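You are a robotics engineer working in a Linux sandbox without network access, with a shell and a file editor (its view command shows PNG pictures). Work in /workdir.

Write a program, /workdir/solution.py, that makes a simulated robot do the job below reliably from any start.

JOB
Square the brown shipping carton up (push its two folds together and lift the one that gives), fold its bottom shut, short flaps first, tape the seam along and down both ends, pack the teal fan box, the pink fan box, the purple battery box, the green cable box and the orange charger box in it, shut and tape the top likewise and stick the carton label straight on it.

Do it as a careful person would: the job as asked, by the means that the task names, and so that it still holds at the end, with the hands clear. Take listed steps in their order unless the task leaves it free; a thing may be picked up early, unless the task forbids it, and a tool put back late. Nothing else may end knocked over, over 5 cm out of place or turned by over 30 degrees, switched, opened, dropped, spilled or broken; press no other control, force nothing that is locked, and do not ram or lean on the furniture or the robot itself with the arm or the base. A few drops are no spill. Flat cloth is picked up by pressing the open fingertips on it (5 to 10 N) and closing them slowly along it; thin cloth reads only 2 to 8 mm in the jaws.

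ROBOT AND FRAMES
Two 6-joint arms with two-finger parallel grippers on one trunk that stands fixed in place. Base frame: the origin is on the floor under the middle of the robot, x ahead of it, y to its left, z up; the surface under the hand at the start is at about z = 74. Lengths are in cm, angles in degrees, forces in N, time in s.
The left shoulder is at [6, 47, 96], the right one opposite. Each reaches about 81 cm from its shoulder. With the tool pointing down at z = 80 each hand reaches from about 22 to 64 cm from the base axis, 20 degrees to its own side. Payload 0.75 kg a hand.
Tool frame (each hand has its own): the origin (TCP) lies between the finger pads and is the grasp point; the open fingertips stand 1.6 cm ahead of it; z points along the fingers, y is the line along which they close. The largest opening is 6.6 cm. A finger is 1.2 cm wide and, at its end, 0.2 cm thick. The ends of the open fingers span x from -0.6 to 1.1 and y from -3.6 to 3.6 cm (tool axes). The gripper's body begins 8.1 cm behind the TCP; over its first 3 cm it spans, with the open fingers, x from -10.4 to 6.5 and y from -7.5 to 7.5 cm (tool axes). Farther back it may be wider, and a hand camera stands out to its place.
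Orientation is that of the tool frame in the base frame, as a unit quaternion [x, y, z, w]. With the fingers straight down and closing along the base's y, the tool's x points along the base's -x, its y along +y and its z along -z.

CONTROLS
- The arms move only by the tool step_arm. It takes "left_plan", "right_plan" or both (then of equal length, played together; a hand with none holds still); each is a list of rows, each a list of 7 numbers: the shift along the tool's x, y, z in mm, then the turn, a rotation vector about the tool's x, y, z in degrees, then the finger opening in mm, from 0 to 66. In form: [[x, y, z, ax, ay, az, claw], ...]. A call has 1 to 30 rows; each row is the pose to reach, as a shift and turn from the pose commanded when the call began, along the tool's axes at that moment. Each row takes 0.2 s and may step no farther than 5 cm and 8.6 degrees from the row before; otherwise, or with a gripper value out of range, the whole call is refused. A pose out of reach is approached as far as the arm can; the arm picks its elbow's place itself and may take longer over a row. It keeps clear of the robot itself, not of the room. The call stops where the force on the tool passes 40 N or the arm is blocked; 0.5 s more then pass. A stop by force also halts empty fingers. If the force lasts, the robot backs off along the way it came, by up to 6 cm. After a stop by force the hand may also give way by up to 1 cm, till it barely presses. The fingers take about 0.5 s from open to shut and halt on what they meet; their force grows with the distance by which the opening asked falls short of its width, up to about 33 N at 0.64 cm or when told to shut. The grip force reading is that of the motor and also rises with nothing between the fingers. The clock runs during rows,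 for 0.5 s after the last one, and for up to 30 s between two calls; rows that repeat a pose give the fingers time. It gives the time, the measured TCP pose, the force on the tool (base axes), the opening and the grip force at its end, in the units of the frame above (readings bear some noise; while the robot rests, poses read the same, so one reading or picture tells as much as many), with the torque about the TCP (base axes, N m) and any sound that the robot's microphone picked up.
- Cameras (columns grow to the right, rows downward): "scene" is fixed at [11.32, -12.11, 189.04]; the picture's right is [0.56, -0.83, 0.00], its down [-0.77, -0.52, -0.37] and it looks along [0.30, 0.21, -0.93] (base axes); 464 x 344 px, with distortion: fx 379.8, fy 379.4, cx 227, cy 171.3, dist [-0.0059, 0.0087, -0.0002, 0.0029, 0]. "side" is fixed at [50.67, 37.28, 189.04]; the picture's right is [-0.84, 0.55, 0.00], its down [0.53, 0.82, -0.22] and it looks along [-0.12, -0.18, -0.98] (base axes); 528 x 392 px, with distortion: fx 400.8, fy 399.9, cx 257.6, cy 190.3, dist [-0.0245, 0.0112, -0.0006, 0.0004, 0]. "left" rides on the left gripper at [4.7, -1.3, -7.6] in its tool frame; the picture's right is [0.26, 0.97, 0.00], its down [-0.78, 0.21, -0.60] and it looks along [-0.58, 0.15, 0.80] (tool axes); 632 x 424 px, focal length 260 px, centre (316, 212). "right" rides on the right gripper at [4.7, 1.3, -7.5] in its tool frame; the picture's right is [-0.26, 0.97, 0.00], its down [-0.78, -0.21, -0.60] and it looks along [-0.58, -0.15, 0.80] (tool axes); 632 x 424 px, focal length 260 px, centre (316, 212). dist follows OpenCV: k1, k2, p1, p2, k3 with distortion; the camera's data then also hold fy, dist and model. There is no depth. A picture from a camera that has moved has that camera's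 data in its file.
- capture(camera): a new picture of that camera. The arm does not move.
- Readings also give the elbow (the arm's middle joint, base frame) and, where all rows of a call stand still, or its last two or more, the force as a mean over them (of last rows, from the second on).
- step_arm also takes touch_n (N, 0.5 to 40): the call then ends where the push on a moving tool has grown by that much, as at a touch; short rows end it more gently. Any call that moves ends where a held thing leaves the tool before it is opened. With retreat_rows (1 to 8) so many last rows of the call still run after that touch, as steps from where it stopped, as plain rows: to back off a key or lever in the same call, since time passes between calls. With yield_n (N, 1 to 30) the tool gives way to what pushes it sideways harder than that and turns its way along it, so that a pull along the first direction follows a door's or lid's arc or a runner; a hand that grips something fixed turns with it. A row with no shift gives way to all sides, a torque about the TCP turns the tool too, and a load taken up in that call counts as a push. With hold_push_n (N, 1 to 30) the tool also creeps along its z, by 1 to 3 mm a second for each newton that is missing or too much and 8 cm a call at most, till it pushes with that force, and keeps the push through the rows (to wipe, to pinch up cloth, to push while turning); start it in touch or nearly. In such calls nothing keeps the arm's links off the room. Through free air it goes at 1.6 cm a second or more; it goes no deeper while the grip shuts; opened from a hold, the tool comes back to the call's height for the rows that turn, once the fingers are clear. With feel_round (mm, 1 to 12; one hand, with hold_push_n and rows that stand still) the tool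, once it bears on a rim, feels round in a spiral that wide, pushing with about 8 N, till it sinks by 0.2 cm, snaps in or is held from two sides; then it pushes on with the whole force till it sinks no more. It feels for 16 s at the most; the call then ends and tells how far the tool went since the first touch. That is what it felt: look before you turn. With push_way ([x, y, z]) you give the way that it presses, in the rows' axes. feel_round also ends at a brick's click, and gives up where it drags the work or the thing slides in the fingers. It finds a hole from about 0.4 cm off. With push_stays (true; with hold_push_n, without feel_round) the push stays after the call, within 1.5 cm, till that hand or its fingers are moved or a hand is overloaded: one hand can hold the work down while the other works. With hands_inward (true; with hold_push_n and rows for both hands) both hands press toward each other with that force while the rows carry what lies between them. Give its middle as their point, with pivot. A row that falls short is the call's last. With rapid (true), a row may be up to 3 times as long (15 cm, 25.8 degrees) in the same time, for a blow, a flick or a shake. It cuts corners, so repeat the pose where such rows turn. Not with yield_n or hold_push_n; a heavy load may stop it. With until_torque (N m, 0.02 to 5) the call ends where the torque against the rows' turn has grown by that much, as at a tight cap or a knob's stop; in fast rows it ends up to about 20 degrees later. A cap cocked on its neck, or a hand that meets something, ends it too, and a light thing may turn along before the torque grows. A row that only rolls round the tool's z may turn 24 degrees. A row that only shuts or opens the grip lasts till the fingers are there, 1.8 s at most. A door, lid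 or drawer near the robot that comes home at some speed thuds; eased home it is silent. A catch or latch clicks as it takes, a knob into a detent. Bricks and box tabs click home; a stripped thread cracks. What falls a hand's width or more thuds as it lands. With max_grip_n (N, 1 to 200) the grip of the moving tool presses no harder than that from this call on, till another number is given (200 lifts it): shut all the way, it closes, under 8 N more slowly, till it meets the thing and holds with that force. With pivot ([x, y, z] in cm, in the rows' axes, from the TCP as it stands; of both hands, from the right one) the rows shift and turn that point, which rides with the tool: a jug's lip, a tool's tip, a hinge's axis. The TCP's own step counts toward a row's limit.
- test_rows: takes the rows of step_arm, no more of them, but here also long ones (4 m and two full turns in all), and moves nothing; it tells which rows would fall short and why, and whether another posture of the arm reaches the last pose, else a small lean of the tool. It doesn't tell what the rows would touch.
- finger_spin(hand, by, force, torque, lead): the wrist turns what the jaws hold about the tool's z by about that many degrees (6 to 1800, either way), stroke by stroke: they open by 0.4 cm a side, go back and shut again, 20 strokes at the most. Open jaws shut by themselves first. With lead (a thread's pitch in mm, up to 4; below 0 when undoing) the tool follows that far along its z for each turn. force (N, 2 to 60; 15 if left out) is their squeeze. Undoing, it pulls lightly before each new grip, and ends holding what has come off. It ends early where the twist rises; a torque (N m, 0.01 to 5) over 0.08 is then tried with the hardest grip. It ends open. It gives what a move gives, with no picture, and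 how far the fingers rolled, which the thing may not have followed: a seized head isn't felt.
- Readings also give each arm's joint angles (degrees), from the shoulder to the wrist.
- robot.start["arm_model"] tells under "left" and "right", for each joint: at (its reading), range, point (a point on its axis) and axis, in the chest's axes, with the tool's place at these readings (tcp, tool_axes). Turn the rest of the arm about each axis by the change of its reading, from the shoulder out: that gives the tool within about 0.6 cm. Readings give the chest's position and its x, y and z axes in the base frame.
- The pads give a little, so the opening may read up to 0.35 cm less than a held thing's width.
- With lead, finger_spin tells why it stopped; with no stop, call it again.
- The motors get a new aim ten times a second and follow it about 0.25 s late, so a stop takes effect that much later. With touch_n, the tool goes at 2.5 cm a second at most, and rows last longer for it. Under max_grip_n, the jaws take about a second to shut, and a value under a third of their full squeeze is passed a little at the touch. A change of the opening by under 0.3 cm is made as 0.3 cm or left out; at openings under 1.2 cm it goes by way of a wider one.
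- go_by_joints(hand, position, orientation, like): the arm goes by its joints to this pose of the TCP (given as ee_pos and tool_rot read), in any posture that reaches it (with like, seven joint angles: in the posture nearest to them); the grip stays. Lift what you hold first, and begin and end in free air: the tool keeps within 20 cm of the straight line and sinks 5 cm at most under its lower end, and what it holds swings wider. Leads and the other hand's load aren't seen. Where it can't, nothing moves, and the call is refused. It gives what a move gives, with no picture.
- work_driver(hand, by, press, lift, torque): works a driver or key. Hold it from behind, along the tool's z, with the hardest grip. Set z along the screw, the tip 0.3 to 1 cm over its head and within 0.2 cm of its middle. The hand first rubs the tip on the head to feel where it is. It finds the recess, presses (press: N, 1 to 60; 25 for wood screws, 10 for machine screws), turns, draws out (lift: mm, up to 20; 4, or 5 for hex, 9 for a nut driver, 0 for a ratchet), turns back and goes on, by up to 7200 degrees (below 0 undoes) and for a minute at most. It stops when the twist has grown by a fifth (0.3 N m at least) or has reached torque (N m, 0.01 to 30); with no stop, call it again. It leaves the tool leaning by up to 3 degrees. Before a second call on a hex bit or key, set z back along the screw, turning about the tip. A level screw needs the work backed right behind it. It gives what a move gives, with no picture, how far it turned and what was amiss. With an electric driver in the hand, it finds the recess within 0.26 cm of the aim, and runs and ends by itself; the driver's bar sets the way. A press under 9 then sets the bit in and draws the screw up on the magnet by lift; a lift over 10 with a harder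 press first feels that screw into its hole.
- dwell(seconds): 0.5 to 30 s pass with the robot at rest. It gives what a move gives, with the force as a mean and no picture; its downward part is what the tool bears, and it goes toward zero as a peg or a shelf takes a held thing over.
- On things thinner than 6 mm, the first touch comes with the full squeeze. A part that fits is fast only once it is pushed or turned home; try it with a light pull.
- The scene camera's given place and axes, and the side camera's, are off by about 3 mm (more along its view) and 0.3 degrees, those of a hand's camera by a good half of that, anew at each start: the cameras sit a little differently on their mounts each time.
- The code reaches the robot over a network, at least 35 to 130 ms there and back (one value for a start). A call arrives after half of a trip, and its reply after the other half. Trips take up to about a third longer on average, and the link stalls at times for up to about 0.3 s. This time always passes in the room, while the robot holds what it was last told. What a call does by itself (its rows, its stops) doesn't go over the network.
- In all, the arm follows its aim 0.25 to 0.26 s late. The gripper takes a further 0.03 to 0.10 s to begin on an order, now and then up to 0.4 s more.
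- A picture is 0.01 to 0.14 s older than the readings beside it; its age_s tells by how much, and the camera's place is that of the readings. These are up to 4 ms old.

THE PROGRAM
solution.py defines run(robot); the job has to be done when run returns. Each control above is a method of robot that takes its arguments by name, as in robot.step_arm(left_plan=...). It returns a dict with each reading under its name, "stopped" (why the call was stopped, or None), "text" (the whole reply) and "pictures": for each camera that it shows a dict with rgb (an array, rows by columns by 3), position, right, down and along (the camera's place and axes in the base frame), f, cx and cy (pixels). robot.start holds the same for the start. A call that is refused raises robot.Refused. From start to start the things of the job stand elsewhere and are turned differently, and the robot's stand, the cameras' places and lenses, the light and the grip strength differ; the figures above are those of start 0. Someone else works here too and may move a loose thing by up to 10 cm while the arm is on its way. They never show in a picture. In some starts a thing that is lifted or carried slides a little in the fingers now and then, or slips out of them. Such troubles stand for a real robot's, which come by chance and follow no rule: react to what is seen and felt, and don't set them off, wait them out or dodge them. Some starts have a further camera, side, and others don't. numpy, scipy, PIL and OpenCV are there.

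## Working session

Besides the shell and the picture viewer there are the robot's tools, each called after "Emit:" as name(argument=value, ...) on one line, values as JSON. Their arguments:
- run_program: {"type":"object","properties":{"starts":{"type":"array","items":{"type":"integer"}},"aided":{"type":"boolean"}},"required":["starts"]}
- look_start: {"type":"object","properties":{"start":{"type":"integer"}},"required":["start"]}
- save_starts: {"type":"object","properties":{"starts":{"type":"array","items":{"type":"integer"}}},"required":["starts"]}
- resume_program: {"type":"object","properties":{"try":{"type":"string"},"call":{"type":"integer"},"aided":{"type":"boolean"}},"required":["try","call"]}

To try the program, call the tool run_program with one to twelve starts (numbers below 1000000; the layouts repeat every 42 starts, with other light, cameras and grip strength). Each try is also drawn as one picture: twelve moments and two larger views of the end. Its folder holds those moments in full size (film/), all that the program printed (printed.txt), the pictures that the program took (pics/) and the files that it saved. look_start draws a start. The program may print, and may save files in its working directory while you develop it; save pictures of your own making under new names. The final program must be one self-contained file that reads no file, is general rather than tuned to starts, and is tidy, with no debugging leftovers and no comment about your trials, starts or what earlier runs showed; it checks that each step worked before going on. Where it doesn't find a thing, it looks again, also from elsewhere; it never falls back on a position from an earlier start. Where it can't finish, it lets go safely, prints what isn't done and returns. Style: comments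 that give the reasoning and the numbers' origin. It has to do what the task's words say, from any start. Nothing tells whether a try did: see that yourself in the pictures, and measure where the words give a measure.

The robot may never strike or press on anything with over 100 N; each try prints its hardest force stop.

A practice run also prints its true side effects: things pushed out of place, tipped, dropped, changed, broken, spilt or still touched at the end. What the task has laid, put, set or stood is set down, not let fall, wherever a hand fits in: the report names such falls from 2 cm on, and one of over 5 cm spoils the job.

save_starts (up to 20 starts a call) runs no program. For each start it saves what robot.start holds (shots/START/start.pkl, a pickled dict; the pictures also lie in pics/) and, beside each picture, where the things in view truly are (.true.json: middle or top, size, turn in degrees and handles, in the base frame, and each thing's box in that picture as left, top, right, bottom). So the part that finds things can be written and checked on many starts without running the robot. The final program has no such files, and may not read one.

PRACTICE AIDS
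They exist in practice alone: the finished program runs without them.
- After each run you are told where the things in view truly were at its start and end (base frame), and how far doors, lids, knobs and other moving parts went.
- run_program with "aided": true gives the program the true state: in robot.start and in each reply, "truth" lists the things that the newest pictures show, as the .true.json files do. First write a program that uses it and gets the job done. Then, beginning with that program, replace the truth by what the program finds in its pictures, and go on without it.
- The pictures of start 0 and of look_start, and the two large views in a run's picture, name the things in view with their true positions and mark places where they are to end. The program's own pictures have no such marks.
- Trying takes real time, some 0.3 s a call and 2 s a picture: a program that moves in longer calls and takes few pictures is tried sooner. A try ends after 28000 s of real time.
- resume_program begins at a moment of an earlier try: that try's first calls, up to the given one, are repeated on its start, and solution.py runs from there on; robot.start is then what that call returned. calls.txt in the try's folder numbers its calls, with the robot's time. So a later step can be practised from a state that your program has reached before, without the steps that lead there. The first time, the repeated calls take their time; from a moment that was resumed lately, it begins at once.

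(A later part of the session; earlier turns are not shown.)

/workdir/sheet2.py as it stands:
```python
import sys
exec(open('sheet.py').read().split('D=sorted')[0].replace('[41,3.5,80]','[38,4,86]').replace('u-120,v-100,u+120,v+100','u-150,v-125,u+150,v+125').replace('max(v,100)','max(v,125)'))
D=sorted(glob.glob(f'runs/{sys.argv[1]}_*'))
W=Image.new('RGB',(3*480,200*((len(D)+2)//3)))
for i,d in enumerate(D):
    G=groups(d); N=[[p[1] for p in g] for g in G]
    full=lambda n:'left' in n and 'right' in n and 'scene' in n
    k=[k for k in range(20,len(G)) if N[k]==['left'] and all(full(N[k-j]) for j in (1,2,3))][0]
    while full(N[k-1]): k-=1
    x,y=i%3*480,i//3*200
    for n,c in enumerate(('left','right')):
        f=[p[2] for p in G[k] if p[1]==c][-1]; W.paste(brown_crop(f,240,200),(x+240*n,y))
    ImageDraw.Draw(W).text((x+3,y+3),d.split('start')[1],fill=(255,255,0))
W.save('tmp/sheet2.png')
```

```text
truly, at the start (base frame, cm): brown shipping carton middle [43.3, 12.1, 74.2], turned -96.0 degrees; teal fan box middle [47.6, 34.6, 77.3], turned 6.0 degrees; brown shipping carton inside top [38.9, 12.6, 83.3], turned -96.0 degrees; pink fan box middle [47.8, 45.7, 77.3], turned -170.0 degrees; purple battery box middle [32.3, 31.8, 75.2], turned -147.0 degrees; green cable box middle [32.6, 41.0, 75.2], turned 5.0 degrees; orange charger box middle [27.3, 47.4, 75.7], turned -3.0 degrees; carton label middle [46.5, -42.0, 81.5], turned -83.0 degrees; brown shipping carton back bottom flap middle [31.9, -4.8, 75.2], turned to 0.0 degrees (shut 90.0, open 0.0); brown shipping carton right bottom flap middle [32.0, -8.3, 74.5], turned to -0.0 degrees (shut 90.0, open 0.0); brown shipping carton back wall middle [41.5, -5.7, 75.2], turned to 178.0 degrees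 (shut 90.0, open 0.0); brown shipping carton right wall middle [41.2, -9.3, 74.5], turned to 2.0 degrees (shut 90.0, open 0.0); brown shipping carton front bottom flap middle [33.7, 13.1, 74.2], turned to 0.0 degrees (shut 90.0, open 0.0); brown shipping carton left bottom flap middle [34.5, 16.6, 74.9], turned to 0.0 degrees (shut 90.0, open 0.0); brown shipping carton back top flap middle [51.1, -6.7, 75.2], turned to 0.0 degrees (shut 90.0, open 0.0); brown shipping carton left wall middle [43.7, 15.6, 74.9], turned to 2.0 degrees (shut 90.0, open 0.0)
truly, at the end (base frame, cm): brown shipping carton middle [48.7, 3.3, 79.2], turned -94.0 degrees; carton label middle [44.8, 3.7, 84.5], turned -4.0 degrees; brown shipping carton right top flap middle [39.0, -4.0, 83.9], turned to 90.0 degrees (shut 90.0, open 0.0); brown shipping carton left top flap middle [40.1, 12.2, 83.9], turned to 90.0 degrees (shut 90.0, open 0.0); brown shipping carton right wall middle [38.6, -8.5, 79.2], turned to 90.7 degrees (shut 90.0, open 0.0); brown shipping carton left wall middle [40.5, 16.8, 79.2], turned to 90.7 degrees (shut 90.0, open 0.0); red tape gun middle [38.7, -25.7, 76.9], turned 0.0 degrees; brown shipping carton back top flap middle [35.0, 4.6, 84.3], turned to 90.3 degrees (shut 90.0, open 0.0); brown shipping carton front top flap middle [44.1, 3.7, 84.3], turned to 90.3 degrees (shut 90.0, open 0.0); brown shipping carton back wall middle [30.4, 4.9, 79.2], turned to 89.3 degrees (shut 90.0, open 0.0); label feeder middle [49.1, -41.7, 77.7], turned -83.0 degrees
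truly, parts that move: brown shipping carton back bottom flap turns from 90 (shut) to 0 (open) degrees: 0 at the start, -1.5 to 90.3 on the way, 90 at the end; brown shipping carton right bottom flap turns from 90 (shut) to 0 (open) degrees: -0 at the start, -1.1 to 110 on the way, 89.8 at the end; brown shipping carton back wall turns from 90 (shut) to 0 (open) degrees: 178 at the start, 45 to 178 on the way, 89.3 at the end; brown shipping carton right wall turns from 90 (shut) to 0 (open) degrees: 2 at the start, 2 to 135 on the way, 90.7 at the end; brown shipping carton front bottom flap turns from 90 (shut) to 0 (open) degrees: 0 at the start, 0 to 90.3 on the way, 90 at the end; brown shipping carton left bottom flap turns from 90 (shut) to 0 (open) degrees: 0 at the start, -1 to 109.6 on the way, 89.8 at the end; brown shipping carton back top flap turns from 90 (shut) to 0 (open) degrees: 0 at the start, -19.4 to 90.3 on the way, 90.3 at the end; brown shipping carton left wall turns from 90 (shut) to 0 (open) degrees: 2 at the start, 2 to 135 on the way, 90.7 at the end
The carton is packed and labelled.

start 279: the program ran to its end; ended at 892 s after 578 calls; force stops 0; side effects: none; picture: runs/180_start279/film.png
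truly, at the start (base frame, cm): brown shipping carton middle [30.3, 17.1, 74.2], turned -84.0 degrees; teal fan box middle [44.7, 38.5, 77.3], turned -170.0 degrees; brown shipping carton inside top [25.9, 16.7, 83.3], turned -84.0 degrees; pink fan box middle [57.0, 53.5, 77.3], turned 41.0 degrees; purple battery box middle [26.7, 35.9, 75.2], turned 138.0 degrees; green cable box middle [30.1, 45.7, 75.2], turned -101.0 degrees; orange charger box middle [39.1, 56.1, 75.7], turned 172.0 degrees; carton label middle [42.3, -39.1, 81.5], turned -105.0 degrees; brown shipping carton back wall middle [32.2, -0.8, 75.2], turned to 178.0 degrees (shut 90.0, open 0.0); brown shipping carton back bottom flap middle [22.6, -1.8, 75.2], turned to 0.0 degrees (shut 90.0, open 0.0); brown shipping carton right wall middle [32.5, -4.3, 74.5], turned to 2.0 degrees (shut 90.0, open 0.0); brown shipping carton right bottom flap middle [23.3, -5.2, 74.5], turned to -0.0 degrees (shut 90.0, open 0.0); brown shipping carton back top flap middle [41.8, 0.2, 75.2], turned to 0.0 degrees (shut 90.0, open 0.0); brown shipping carton front bottom flap middle [20.7, 16.1, 74.2], turned to 0.0 degrees (shut 90.0, open 0.0); brown shipping carton left wall middle [30.0, 20.6, 74.9], turned to 2.0 degrees (shut 90.0, open 0.0); brown shipping carton left bottom flap middle [20.8, 19.7, 74.9], turned to 0.0 degrees (shut 90.0, open 0.0)
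truly, at the end (base frame, cm): brown shipping carton middle [49.2, 1.4, 79.2], turned -100.0 degrees; carton label middle [44.3, 2.6, 84.5], turned -9.0 degrees; brown shipping carton right top flap middle [39.0, -4.8, 83.9], turned to 90.0 degrees (shut 90.0, open 0.0); brown shipping carton right wall middle [38.1, -9.2, 79.2], turned to 92.0 degrees (shut 90.0, open 0.0); brown shipping carton left top flap middle [41.4, 11.3, 83.9], turned to 90.0 degrees (shut 90.0, open 0.0); brown shipping carton back top flap middle [35.8, 4.4, 84.3], turned to 90.3 degrees (shut 90.0, open 0.0); brown shipping carton left wall middle [42.4, 15.8, 79.2], turned to 92.0 degrees (shut 90.0, open 0.0); red tape gun middle [44.3, -19.0, 76.9], turned 21.0 degrees; brown shipping carton front top flap middle [44.7, 2.2, 84.3], turned to 90.3 degrees (shut 90.0, open 0.0); brown shipping carton back wall middle [31.2, 5.1, 79.2], turned to 88.0 degrees (shut 90.0, open 0.0); label feeder middle [44.8, -39.7, 77.7], turned -105.0 degrees
truly, parts that move: brown shipping carton back wall turns from 90 (shut) to 0 (open) degrees: 178 at the start, 45 to 178 on the way, 88 at the end; brown shipping carton back bottom flap turns from 90 (shut) to 0 (open) degrees: 0 at the start, -2 to 90.3 on the way, 90 at the end; brown shipping carton right wall turns from 90 (shut) to 0 (open) degrees: 2 at the start, 2 to 135 on the way, 92 at the end; brown shipping carton right bottom flap turns from 90 (shut) to 0 (open) degrees: -0 at the start, -0.9 to 111 on the way, 89.8 at the end; brown shipping carton back top flap turns from 90 (shut) to 0 (open) degrees: 0 at the start, -16.6 to 90.3 on the way, 90.3 at the end; brown shipping carton front bottom flap turns from 90 (shut) to 0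 (open) degrees: 0 at the start, -1 to 90.3 on the way, 90 at the end; brown shipping carton left wall turns from 90 (shut) to 0 (open) degrees: 2 at the start, 2 to 135 on the way, 92 at the end; brown shipping carton left bottom flap turns from 90 (shut) to 0 (open) degrees: 0 at the start, -0.8 to 109.9 on the way, 89.8 at the end
The carton is packed and labelled.

start 280: the program ran to its end; ended at 900 s after 579 calls; force stops 0; side effects: none; picture: runs/180_start280/film.png
truly, at the start (base frame, cm): brown shipping carton middle [37.5, 15.8, 74.2], turned -68.0 degrees; teal fan box middle [56.9, 26.0, 77.3], turned -88.0 degrees; brown shipping carton inside top [33.4, 14.2, 83.3], turned -68.0 degrees; pink fan box middle [40.6, 53.0, 77.3], turned -87.0 degrees; purple battery box middle [31.4, 59.1, 75.2], turned -110.0 degrees; green cable box middle [51.5, 56.3, 75.2], turned -64.0 degrees; orange charger box middle [38.7, 39.0, 75.7], turned 169.0 degrees; carton label middle [40.3, -40.8, 81.5], turned -55.0 degrees; brown shipping carton back bottom flap middle [35.2, -4.4, 75.2], turned to 0.0 degrees (shut 90.0, open 0.0); brown shipping carton front bottom flap middle [28.6, 12.3, 74.2], turned to 0.0 degrees (shut 90.0, open 0.0); brown shipping carton left bottom flap middle [27.6, 15.7, 74.9], turned to 0.0 degrees (shut 90.0, open 0.0); brown shipping carton right bottom flap middle [36.9, -7.6, 74.5], turned to -0.0 degrees (shut 90.0, open 0.0); brown shipping carton back wall middle [44.2, -0.9, 75.2], turned to 178.0 degrees (shut 90.0, open 0.0); brown shipping carton left wall middle [36.2, 19.1, 74.9], turned to 2.0 degrees (shut 90.0, open 0.0); brown shipping carton back top flap middle [53.1, 2.7, 75.2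], turned to 0.0 degrees (shut 90.0, open 0.0); brown shipping carton front top flap middle [46.5, 19.4, 74.2], turned to 0.0 degrees (shut 90.0, open 0.0)
truly, at the end (base frame, cm): brown shipping carton middle [54.0, 0.9, 79.2], turned -99.0 degrees; carton label middle [50.1, 1.9, 84.5], turned -10.0 degrees; brown shipping carton right top flap middle [43.9, -5.6, 83.9], turned to 90.0 degrees (shut 90.0, open 0.0); brown shipping carton right wall middle [43.1, -10.1, 79.2], turned to 91.3 degrees (shut 90.0, open 0.0); brown shipping carton left top flap middle [46.1, 10.5, 83.9], turned to 90.0 degrees (shut 90.0, open 0.0); brown shipping carton back top flap middle [40.5, 3.4, 84.3], turned to 90.3 degrees (shut 90.0, open 0.0); red tape gun middle [43.7, -19.6, 76.9], turned -2.0 degrees; brown shipping carton left wall middle [46.9, 15.0, 79.2], turned to 91.3 degrees (shut 90.0, open 0.0); brown shipping carton back wall middle [35.9, 4.0, 79.2], turned to 88.7 degrees (shut 90.0, open 0.0); brown shipping carton front top flap middle [49.5, 1.5, 84.3], turned to 90.3 degrees (shut 90.0, open 0.0); label feeder middle [42.5, -39.3, 77.7], turned -55.0 degrees; brown shipping carton back bottom flap middle [40.5, 3.4, 74.2], turned to 90.0 degrees (shut 90.0, open 0.0)
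truly, parts that move: brown shipping carton back bottom flap turns from 90 (shut) to 0 (open) degrees: 0 at the start, -1.1 to 90.3 on the way, 90 at the end; brown shipping carton front bottom flap turns from 90 (shut) to 0 (open) degrees: 0 at the start, 0 to 90.3 on the way, 90 at the end; brown shipping carton left bottom flap turns from 90 (shut) to 0 (open) degrees: 0 at the start, -0.9 to 109.9 on the way, 89.8 at the end; brown shipping carton right bottom flap turns from 90 (shut) to 0 (open) degrees: -0 at the start, -0.3 to 110.9 on the way, 89.8 at the end; brown shipping carton back wall turns from 90 (shut) to 0 (open) degrees: 178 at the start, 45 to 178 on the way, 88.7 at the end; brown shipping carton left wall turns from 90 (shut) to 0 (open) degrees: 2 at the start, 2 to 135 on the way, 91.3 at the end; brown shipping carton back top flap turns from 90 (shut) to 0 (open) degrees: 0 at the start, -18.1 to 90.3 on the way, 90.3 at the end; brown shipping carton front top flap turns from 90 (shut) to 0 (open) degrees: 0 at the start, -18.3 to 90.3 on the way, 90.3 at the end
The carton is packed and labelled.
```

```bash
cd /workdir && python3 sheet.py 180 && python3 sheet2.py 180 && cat runs/180_start273/printed.txt && grep -n "force on the tool\|left the tool" runs/180_start273/calls.txt | cut -c1-260; cat runs/180_start269/printed.txt
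```

```text
While taping, the arm was stopped: stopped in row 6 (right hand): the held thing left the tool; the commanded pose is now the measured one.
While putting the tape gun back, the arm was stopped: stopped in row 4 (left hand): the force on the tool passed its limit at 47 N (the readings are from after the stop); the commanded pose is now the measured one.
The carton is packed and labelled.
While taping, the arm was stopped: stopped in row 6 (right hand): the held thing left the tool; the commanded pose is now the measured one.
While putting the tape gun back, the tape gun is nowhere to be seen.
While packing the teal box, the fingers missed the teal box.
The carton is packed and labelled.
```

View /workdir/tmp/sheet.png

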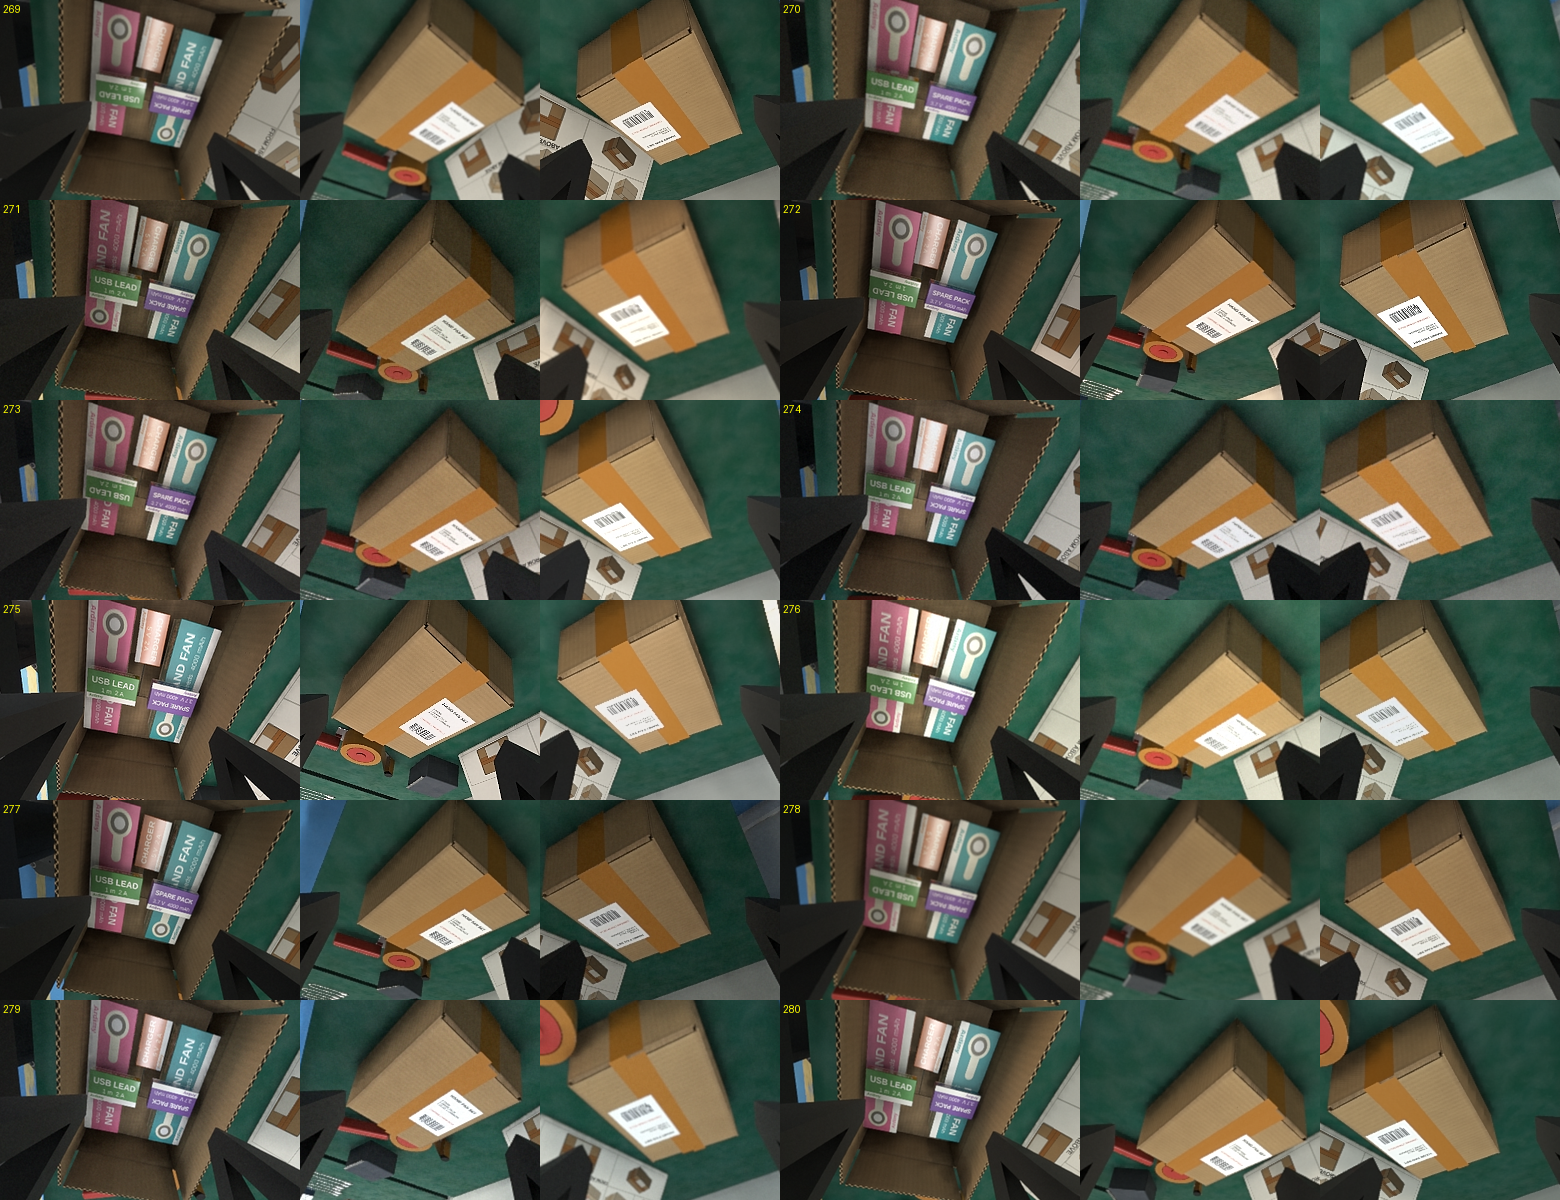

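View /workdir/tmp/sheet2.png

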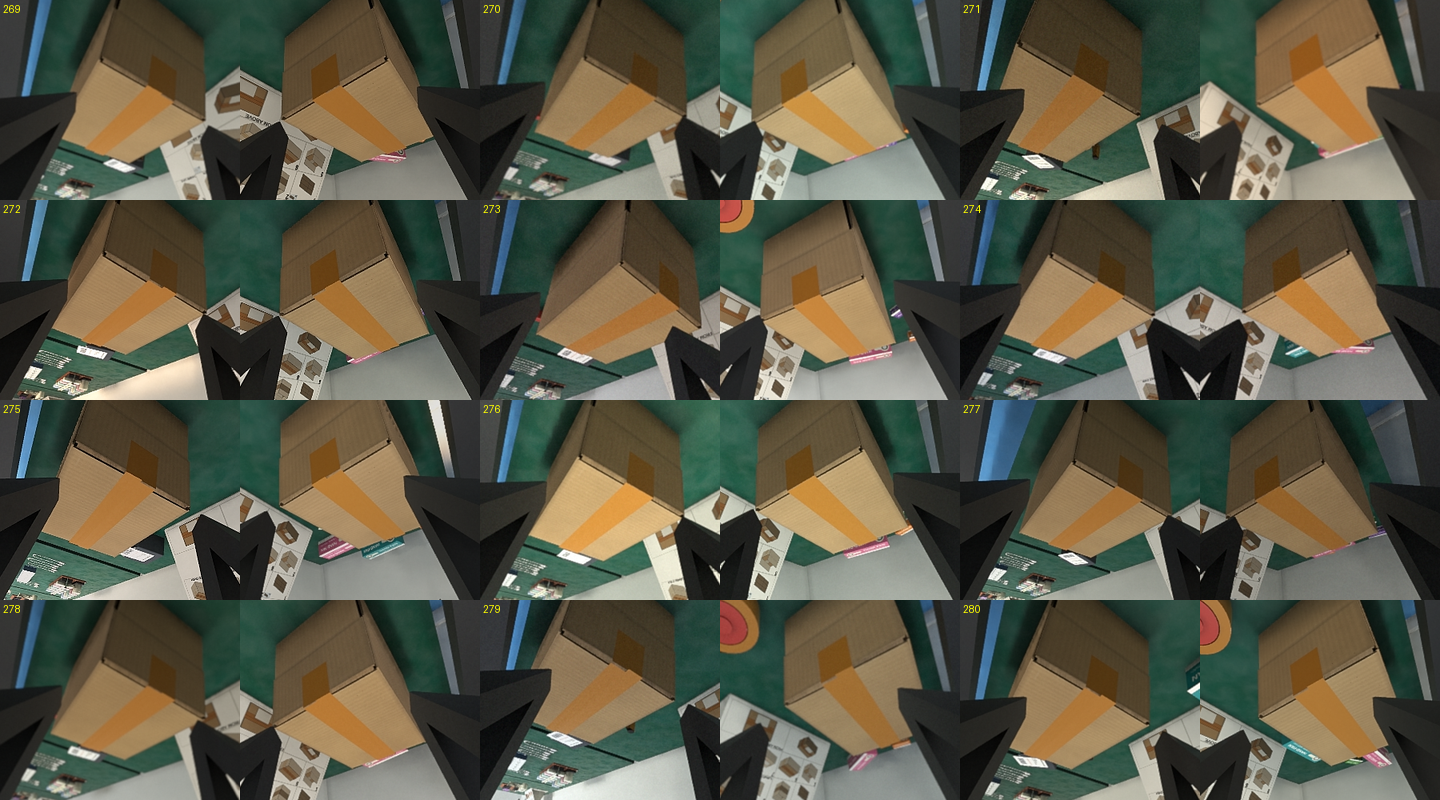

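```bash
cd /workdir && head -3 runs/180_start273/calls.txt | cut -c1-250; grep -n -i "stop" runs/180_start273/calls.txt | cut -c1-260 | head -40; ls runs/180_start273 runs/180_start273/pics | head -80; grep -n "def fetch\|def recover\|def retrieve\|def pull\|def .*gun" solution.py
```

```text
1 0.9 s go_by_joints
2 1.8 s go_by_joints
3 6.2 s step_arm
runs/180_start273:
calls.txt
film
film.png
pics
printed.txt
solution.py

runs/180_start273/pics:
000_left.json
000_left.png
000_right.json
000_right.png
000_scene.json
000_scene.png
000_side.json
000_side.png
005_left.json
005_left.png
006_right.json
006_right.png
008_left.json
008_left.png
009_right.json
009_right.png
011_left.json
011_left.png
012_right.json
012_right.png
015_left.json
015_left.png
016_right.json
016_right.png
018_left.json
018_left.png
019_right.json
019_right.png
022_scene.json
022_scene.png
023_side.json
023_side.png
024_left.json
024_left.png
025_right.json
025_right.png
027_left.json
027_left.png
028_right.json
028_right.png
031_scene.json
031_scene.png
032_side.json
032_side.png
033_left.json
033_left.png
034_right.json
034_right.png
080_scene.json
080_scene.png
081_side.json
081_side.png
082_left.json
082_left.png
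083_right.json
083_right.png
096_scene.json
096_scene.png
097_side.json
097_side.png
098_left.json
098_left.png
099_right.json
099_right.png
106_scene.json
106_scene.png
107_side.json
107_side.png
108_left.json
108_left.png
109_right.json
782:def tumbled_gun(x, y, z, yaw, pitch, roll):
836:def gun_blocks(gun):
933:    def seek_gun(self, views):
1564:    def take_gun(self, top):
1572:        def hover(gun):
1595:    def put_gun(self):
1609:    def find_tumbled_gun(self, top):
1625:    def fetch_gun(self, top):
1672:    def holds_gun(self):
1676:    def gun_is_back(self):
1682:    def return_gun(self):
1714:    def aim_gun(self, top, start, taped):
```

View /workdir/runs/180_start273/film.png

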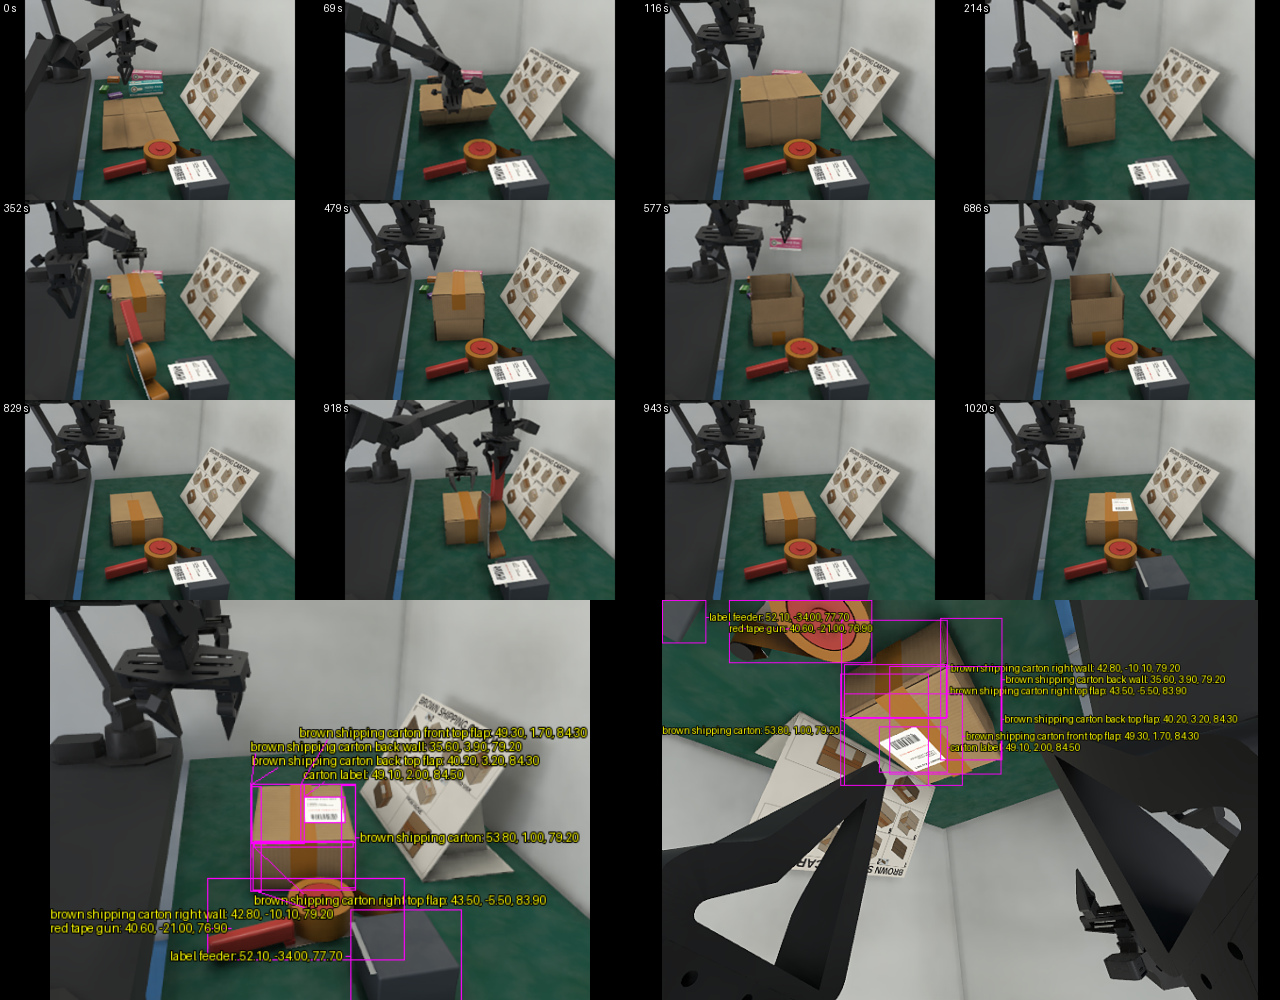

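```bash
cd /workdir && sed -n 1560,1715p solution.py; awk '$2>325 && $2<440' runs/180_start273/calls.txt | tr '\n' ';'
```

```text
            if clearance(way.tcp, way.axes, blocks[:1]) > 0.7:
                break
        self.plumb = min(itertools.product(range(-8, 21, 2), range(-10, 5)), key=cost)

    def take_gun(self, top):
        """Takes the gun so that it points along the fingers; held crosswise it would twist out of them.

        With its nose left on the table, it turns between the pads as the handle is raised. The pads
        hold so little twist that the nose must stay down until the gun hangs nearly plumb.
        """
        right, home = self.right, self.gun

        def hover(gun):
            self.gun = gun
            self.choose_lift(top)
            return self.on_handle(claw=5.6).backed(11)

        for _ in range(3):
            self.approach(right, GUN, self.gun, hover, self.seek_gun)
            self.move({right: self.on_handle(claw=5.6)}, step=1.5)
            self.arms.grip(0, right)
            if self.holds_gun():
                self.taping = top
                raising = [self.on_handle(a) for a in range(4, 53, 4)]
                lifting = [*map(self.dragging, (58, 66, 74, 82)), self.hanging(4)]
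                if self.gun.distance(home) < 3:  # or else someone has moved it
                    self.gun = home
                self.move({right: raising}, step=2, turn=5)
                right.load = GUN_LOAD
                self.move({right: lifting}, step=1.5, turn=4)
                return
            self.arms.grip(5.6, right)
            self.move({right: hover(self.gun)})
        raise Trouble("the tape gun's handle cannot be gripped")

    def put_gun(self):
        right = self.right
        self.move({right: self.hanging(5)}, swing=True)
        self.move({right: [self.dragging(60).shifted(6 * Z), self.on_handle(50).shifted(Z)]}, step=1.5, turn=4, touching=True)
        right.load = None
        self.move({right: [self.on_handle(a) for a in range(50, 13, -4)]}, step=2, turn=5, touching=True)
        if right.opening > 2.55:  # held by the handle's sides, it has come down on edge and is laid over onto its plate
            self.move({right: replace(self.on_handle(9), axes=self.gun.axes @ rot(X, -55) @ DOWN)}, turn=4, touching=True)
        else:
            self.move({right: self.on_handle(6)}, step=2, touching=True)
            self.arms.touch(right, self.on_handle().shifted(-0.6 * Z), 10, step=0.25)
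        self.arms.grip(5.6, right)
        self.move({right: right.way.backed(12)})

    def find_tumbled_gun(self, top):
        """Its red parts' pose, first guessed from the points in space that nearly all views show red."""
        views = [*self.sweep(self.right), *self.eyes.room()]
        grid = np.vstack([table_grid(height)[:, :66] for height in range(2, 24, 2)])
        votes = sum(view.sample(view.votes(GUN.paint), grid) for view in views)
        red = grid[votes > max(votes.max() - 1.5, 1.5)]
        if len(red) < 10:
            raise Trouble("the tape gun is nowhere to be seen")
        for view in views:
            view.overlook("brown", *placed(self.carton, standing((2 * WIDE + 2, 2 * LONG + 2, top + 1))))
        along = np.linalg.svd(red - red.mean(0), full_matrices=False)[2][0]
        guesses = ((*red.mean(0) - 2 * way, heading(way), -60 * way[2], roll)
                   for way in (along, -along) for roll in range(0, 360, 90))
        fits = (fit(views, GUN_PAINT, tumbled_gun, guess, (3, 3, 3, 20, 20, 30)) for guess in guesses)
        return max(fits, key=lambda numbers: cover(views, GUN_PAINT, tumbled_gun(*numbers)))

    def fetch_gun(self, top):
        """Takes it from above however it lies; with the hand turned to suit the side that is up, it then hangs as usual."""
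        right, numbers = self.right, self.find_tumbled_gun(top)
        middle, (yaw, pitch, roll) = tumbled_gun(*numbers)[0].mean(0), numbers[3:]
        level, flip = rot(Z, yaw), 180 * (cos(roll - 45) < 0)
        blocks = Block(self.carton, (2 * WIDE, 2 * LONG, top)), feeder_block(self.label)
        out = (middle + level @ X * 3 - right.shoulder)[:2]
        plumb = right.shoulder[:2] + out * min(57 / np.linalg.norm(out), 1)  # as far as the arm reaches that high

        def station(along, skew, lean, dip):
            return Way(middle + level @ rot(Y, pitch) @ X * along, level @ rot(X, lean) @ pointing(flip + skew, dip), 5.6, at=TCP)

        def lifting(way, skew):
            """The pads hold the gun up to 22 degrees off plumb, so the hand leans as much while the nose lifts off."""
            hanging = Way(vec(*plumb, TABLE + NOSE + 10), level @ rot(Y, -22) @ pointing(flip + skew, 90), way.claw, at=TCP)
            return [right.reaching(way.toward(hanging, share)) for share in (0.25, 0.5, 0.75, 1)]

        def cost(grip):
            way = station(*grip)
            angles = [right.solve(station, spare=2) for station in (way, way.backed(3), way.backed(6), *lifting(way, grip[1]))]
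            if any(q is None for q in angles) or np.abs(np.diff(angles, axis=0)).max() > 60:
                return np.inf
            tips = way.tcp + np.array([finger(-1), finger(1)]) @ way.axes.T
            room = min(clearance(way.tcp, way.axes, blocks), *(b.gap(tips).min() for b in blocks))
            own = min(clearance(way.tcp, way.axes, BASE), *(b.gap(tips).min() - 1.5 for b in BASE))
            return (20 * max(1 - room, 0) + 200 * max(1 - own, 0) + 100 * (grip[0] > 0)
                    + np.abs(grip - vec(0, 0, wrap(roll, 90) / 2, 90)) @ (2, 1, 0.5, 0.5))

        choice = min(itertools.product((-0.5, 3, 5), (-20, 0, 20, 180), range(-30, 31, 15), (65, 90, 115)), key=cost)
        grip = station(*choice)
        self.move({right: lifting(grip, choice[1])[-1]}, swing=True)
        self.move({right: [*lifting(grip.backed(6), choice[1])[-2::-1], grip.backed(6)]})
        self.arms.touch(right, grip, 10, step=1)
        self.arms.grip(0, right)
        grip = replace(grip, claw=0)
        if right.opening < 1:
            raise Trouble("the fingers missed the tape gun")
        if choice[0] > 0 or not self.holds_gun():  # held at the roll, it cannot swing in under the palm; it is dragged clear
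            clear = right.reaching(grip.shifted(unit(self.gun(8, 0, grip.point[2] - TABLE) - grip.point) * 10))
            self.move({right: clear}, step=1.5, touching=True)
            self.arms.touch(right, clear.shifted(Z * (TABLE + 2.5 - clear.point[2])), 8, step=0.5)
            return
        right.load = GUN_LOAD
        self.move({right: lifting(grip, choice[1])}, step=1.5, touching=True)
        self.move({right: self.hanging(8)}, swing=True)
        self.put_gun()

    def holds_gun(self):
        """The handle is 2.2 by 2.9 cm, and reads up to a cm more in jaws that are not square to it."""
        return self.right.way.claw == 0 and 1.8 < self.right.opening < 4.1

    def gun_is_back(self):
        self.lift(self.right)
        self.move({self.right: self.right.reaching(looking(self.gun(-3, 0, 3), DOWN, 36))}, step=4, swing=True)
        place = GUN.refine([self.eyes.hand(self.right)], self.gun)
        return place and place.distance(self.gun) < 2.5 and abs(wrap(place.yaw - self.gun.yaw)) < 10

    def return_gun(self):
        """Lays it back where it was taken from, also if it has slipped out on the way."""
        right = self.right
        for _ in range(6):
            try:
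                if right.load and self.holds_gun():  # up and off the carton first
                    roller = right.here(self.rolling(0, 0, 0).at).point
                    if roller[1] > self.carton.y - LONG - 8:
                        self.move({right: replace(right.way.shifted(vec(0, -2, 4)), push=0 * Z)})
                    self.move({right: self.rolling(-23, max(roller[2] - TABLE, 12), 70)})
                    self.put_gun()
                elif self.taping:
                    self.arms.grip(5.6, right)
                right.load = None
                if not self.taping or self.gun_is_back():
                    self.taping = None
                    return
                self.fetch_gun(self.taping)
            except Trouble as trouble:
                print(f"While putting the tape gun back, {trouble}.")
                self.arms.push_again()
        raise Trouble("the tape gun cannot be put back")

    def rolling(self, y, height, dip, along=0.0, down=0.0):
        """The gun's roller over the seam, its handle toward the right and raised by `dip`.

        Pressed down, the arm carries it sideways by a millimetre for each newton.
        """
        twist = rot(Y, self.twist)
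        return Way(self.carton(-0.1 * down, y, height), self.carton.axes @ pointing(90, dip, 90) @ twist.T, 0,
                   self.carton.axes @ vec(0, along, -down), twist @ IN_LINE @ (ROLLER - HANDLE))

    def aim_gun(self, top, start, taped):
        """Hovers over the seam and finds how far the gun is twisted between the pads.
194 325.6 s step_arm;195 326.4 s step_arm;196 326.5 s capture;197 327.4 s step_arm;198 329.8 s step_arm;199 334.3 s step_arm;200 335.9 s step_arm;201 337.3 s step_arm;202 338.9 s step_arm;203 340.6 s step_arm;204 343.2 s step_arm;205 345.1 s step_arm;206 345.9 s step_arm;207 347.2 s step_arm;208 348.6 s step_arm;209 350.2 s step_arm;210 350.3 s capture;211 352.1 s step_arm;212 352.2 s capture;213 353.8 s step_arm;214 353.9 s capture;215 356.8 s step_arm;216 356.9 s capture;217 358.1 s step_arm;218 358.2 s capture;219 361.1 s step_arm;220 361.2 s capture;221 362.8 s step_arm;222 362.9 s capture;223 363.1 s capture;224 363.2 s capture;225 377.0 s step_arm;226 378.4 s step_arm;227 381.7 s step_arm;228 382.6 s step_arm;229 384.1 s step_arm;230 387.1 s step_arm;231 390.6 s step_arm;232 391.4 s step_arm;233 394.6 s step_arm;234 397.8 s step_arm;235 401.2 s step_arm;236 402.2 s step_arm;237 403.9 s step_arm;238 404.7 s step_arm;239 405.6 s step_arm;240 407.2 s step_arm;241 409.1 s step_arm;242 409.2 s capture;243 410.9 s step_arm;244 411.0 s capture;245 412.7 s step_arm;246 412.8 s capture;247 415.8 s step_arm;248 416.0 s capture;249 417.2 s step_arm;250 417.3 s capture;251 420.1 s step_arm;252 420.2 s capture;253 421.9 s step_arm;254 422.0 s capture;255 422.1 s capture;256 422.2 s capture;257 437.1 s step_arm;
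```

```bash
cd /workdir && python3 - <<'E'
from PIL import Image, ImageDraw
import glob
fs=[f for n in (223,224,242,244,255,256) for f in glob.glob(f'runs/180_start273/pics/{n}_*.png')]
W,H=528,392
im=Image.new('RGB',(W*3,H*2))
for i,f in enumerate(fs):
    p=Image.open(f).convert('RGB').resize((W,H)); ImageDraw.Draw(p).text((4,4),f.split('/')[-1],fill='yellow'); im.paste(p,(i%3*W,i//3*H))
im.save('tmp/v273.png')
E
grep -n "def push_again" -A22 solution.py; grep -n "def move" -A48 solution.py | sed -n 1,130p
```

```text
353:    def push_again(self):
354-        """A stop of one hand takes the other's push off as well."""
355-        for arm in self.both:
356-            if arm.way.push.any():
357-                self.move({arm: arm.way})
358-
359-    def play(self, commands, **options):
360-        """Sends rows of joint angles and openings, split where a row would be too long."""
361-        rows = {arm: [] for arm in commands}
362-        for row in zip(*commands.values()):
363-            for count in itertools.count(1):
364-                parts = {arm: [arm.forward(arm.command + (q - arm.command) * k / count)
365-                               for k in range(1, count + 1)] for arm, (q, _) in zip(commands, row)}
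366-                if count > 30 or all(self.short([(rows[arm] or [arm.sent])[-1]] + poses)
367-                                     for arm, poses in parts.items()):
368-                    break
369-            for arm, (q, claw) in zip(commands, row):
370-                rows[arm] += [(*pose, claw) for pose in parts[arm]]
371-                arm.command = q
372-        for first in range(0, len(rows[arm]), self.ROWS):
373-            plans = {}
374-            for arm in commands:
375-                origin, axes = arm.sent
81:    def moved(self, x=0.0, y=0.0, yaw=0.0):
82-        return Place(*self(x, y)[:2], self.yaw + yaw)
83-
84-    def toward(self, other, share):
85-        return Place(*(a + (b - a) * share for a, b in zip(vars(self).values(), vars(other).values())))
86-
87-    def distance(self, other):
88-        return np.hypot(self.x - other.x, self.y - other.y)
89-
90-
91-# ---------------------------------------------------------------------------------------------
92-# The arms
93-# ---------------------------------------------------------------------------------------------
94-
95-# Links and joint ranges as robot.start["arm_model"] gives them. Its third joint never moves.
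96-UPPER_ARM, UPPER_ARM_LEAN, FOREARM, HAND = 30.594, 11.31, 30.0, 20.0
97-JOINT_RANGE = np.array([[-175, 175], [-104, 70], [2, 178], [-175, 175], [-105, 126], [-175, 175]])
98-LEVEL = np.column_stack([-Z, Y, X])  # the tool pointing ahead, its small camera underneath
99-
100-# The joints are springs with friction: N m per radian, from how far they give under a known push,
101-# and the degrees by which each stays behind its aim.
102-STIFFNESS = vec(77, 265, 260, 44, 96, 10)
103-FRICTION_LAG = vec(0.17, 0.55, 0.27, 0.12, 0.2, 0.22)
104-
105-TCP = vec(0, 0, 0)
106-TIP = vec(0, 0, 1.7)  # the fingertips, in the tool's axes
107-OPEN = 6.6
108-
109-
110-def pointing(azimuth, dip, roll=0):
111-    """Tool axes: pointing to that azimuth and so far below level. At roll 0 the fingers close level."""
112-    return rot(Z, azimuth) @ rot(Y, dip) @ LEVEL @ rot(Z, roll)
113-
114-
115-DOWN = pointing(0, 90)
116-
117-
118-@dataclass(frozen=True)
119-class Way:
120-    """A station on a hand's path: the point `at` of the tool stands at `point` and pushes with `push`."""
121-    point: np.ndarray
122-    axes: np.ndarray
123-    claw: float = None
124-    push: np.ndarray = field(default_factory=lambda: np.zeros(3))
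125-    at: np.ndarray = field(default_factory=TIP.copy)
126-    cocked: bool = False  # the wrist bent upward; it starts bent downward
127-
128-    @property
129-    def tcp(self):
--
298:    def move(self, paths, step=3.0, turn=7.0, hold=0, swing=False, touching=False, **options):
299-        """Takes each arm of `paths` through its stations, at `step` cm and `turn` degrees a row.
300-
301-        With `swing`, or where the straight way runs into a limit, the joints turn evenly instead. Unless
302-        a hand pushes or is `touching`, what it falls short at the end is made good in the moves that follow.
303-        """
304-        paths = {arm: path if isinstance(path, list) else [path] for arm, path in paths.items()}
305-        commands = {arm: [] for arm in paths}
306-        self.zero(*(arm for arm in paths if arm.adrift and swing))
307-        for arm, path in paths.items():
308-            if path[0].cocked != arm.way.cocked:  # rows do not take the wrist through its straight position
309-                angles = arm.asked(path[0])
310-                self.go_by_joints(arm, arm.forward(angles), angles)
311-        goals = {arm: [arm.joints(way) for way in path] for arm, path in paths.items()}
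312-        for leg in range(max(map(len, paths.values()))):
313-            ends, count = {}, 1
314-            for arm, path in paths.items():
315-                end, q = path[min(leg, len(path) - 1)], goals[arm][min(leg, len(path) - 1)]
316-                ends[arm] = replace(end, claw=arm.way.claw) if end.claw is None else end, q
317-                count = max(count, np.linalg.norm(end.point - arm.way.toward(end, 0).point) / step,
318-                            np.linalg.norm(rotvec(arm.way.axes.T @ end.axes)) / turn,
319-                            np.linalg.norm(end.push - arm.way.push) / 4, np.abs(q - arm.aim).max() / 14)
320-            shares = np.linspace(0, 1, int(np.ceil(count - 1e-6)) + 1)[1:]
321-            for arm, (end, q_end) in ends.items():
322-                ways = [arm.way.toward(end, share) for share in shares]
323-                angles = [None if swing else arm.solve(way) for way in ways]
324-                if any(q is None for q in angles):
325-                    if not swing and np.abs(q_end - arm.aim).max() > 120:
326-                        raise Trouble(f"the {arm.name} hand would have to spin round to reach {np.round(end.point)}")
327-                    angles = arm.aim + np.outer(shares, q_end - arm.aim)
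328-                commands[arm] += [(arm.command_for(q, way), way.claw) for q, way in zip(angles, ways)]
329-        self.play({arm: rows + rows[-1:] * hold for arm, rows in commands.items()}, **options)
330-        for arm in paths:
331-            if not (self.stopped or touching or arm.way.push.any()):
332-                arm.sag += 0.8 * np.clip(arm.angles + arm.offset - arm.aim, -1.5, 1.5)
333-        if self.stopped and "as much as was asked" not in self.stopped:
334-            why = self.stopped
335-            if "out of reach" in why:
336-                self.zero(*paths)
337-            raise Trouble(f"the arm was stopped: {why}")
338-
339-    def touch(self, arm, way, force, step):
340-        """Goes toward the station until the hand meets something, and tells how far above it that is.
341-
342-        The joints' friction alone may stop it, so only a second stop at the same height counts.
343-        """
344-        height = np.inf
345-        for _ in range(5):
346-            self.move({arm: way}, step=step, touching=True, touch_n=force)
```

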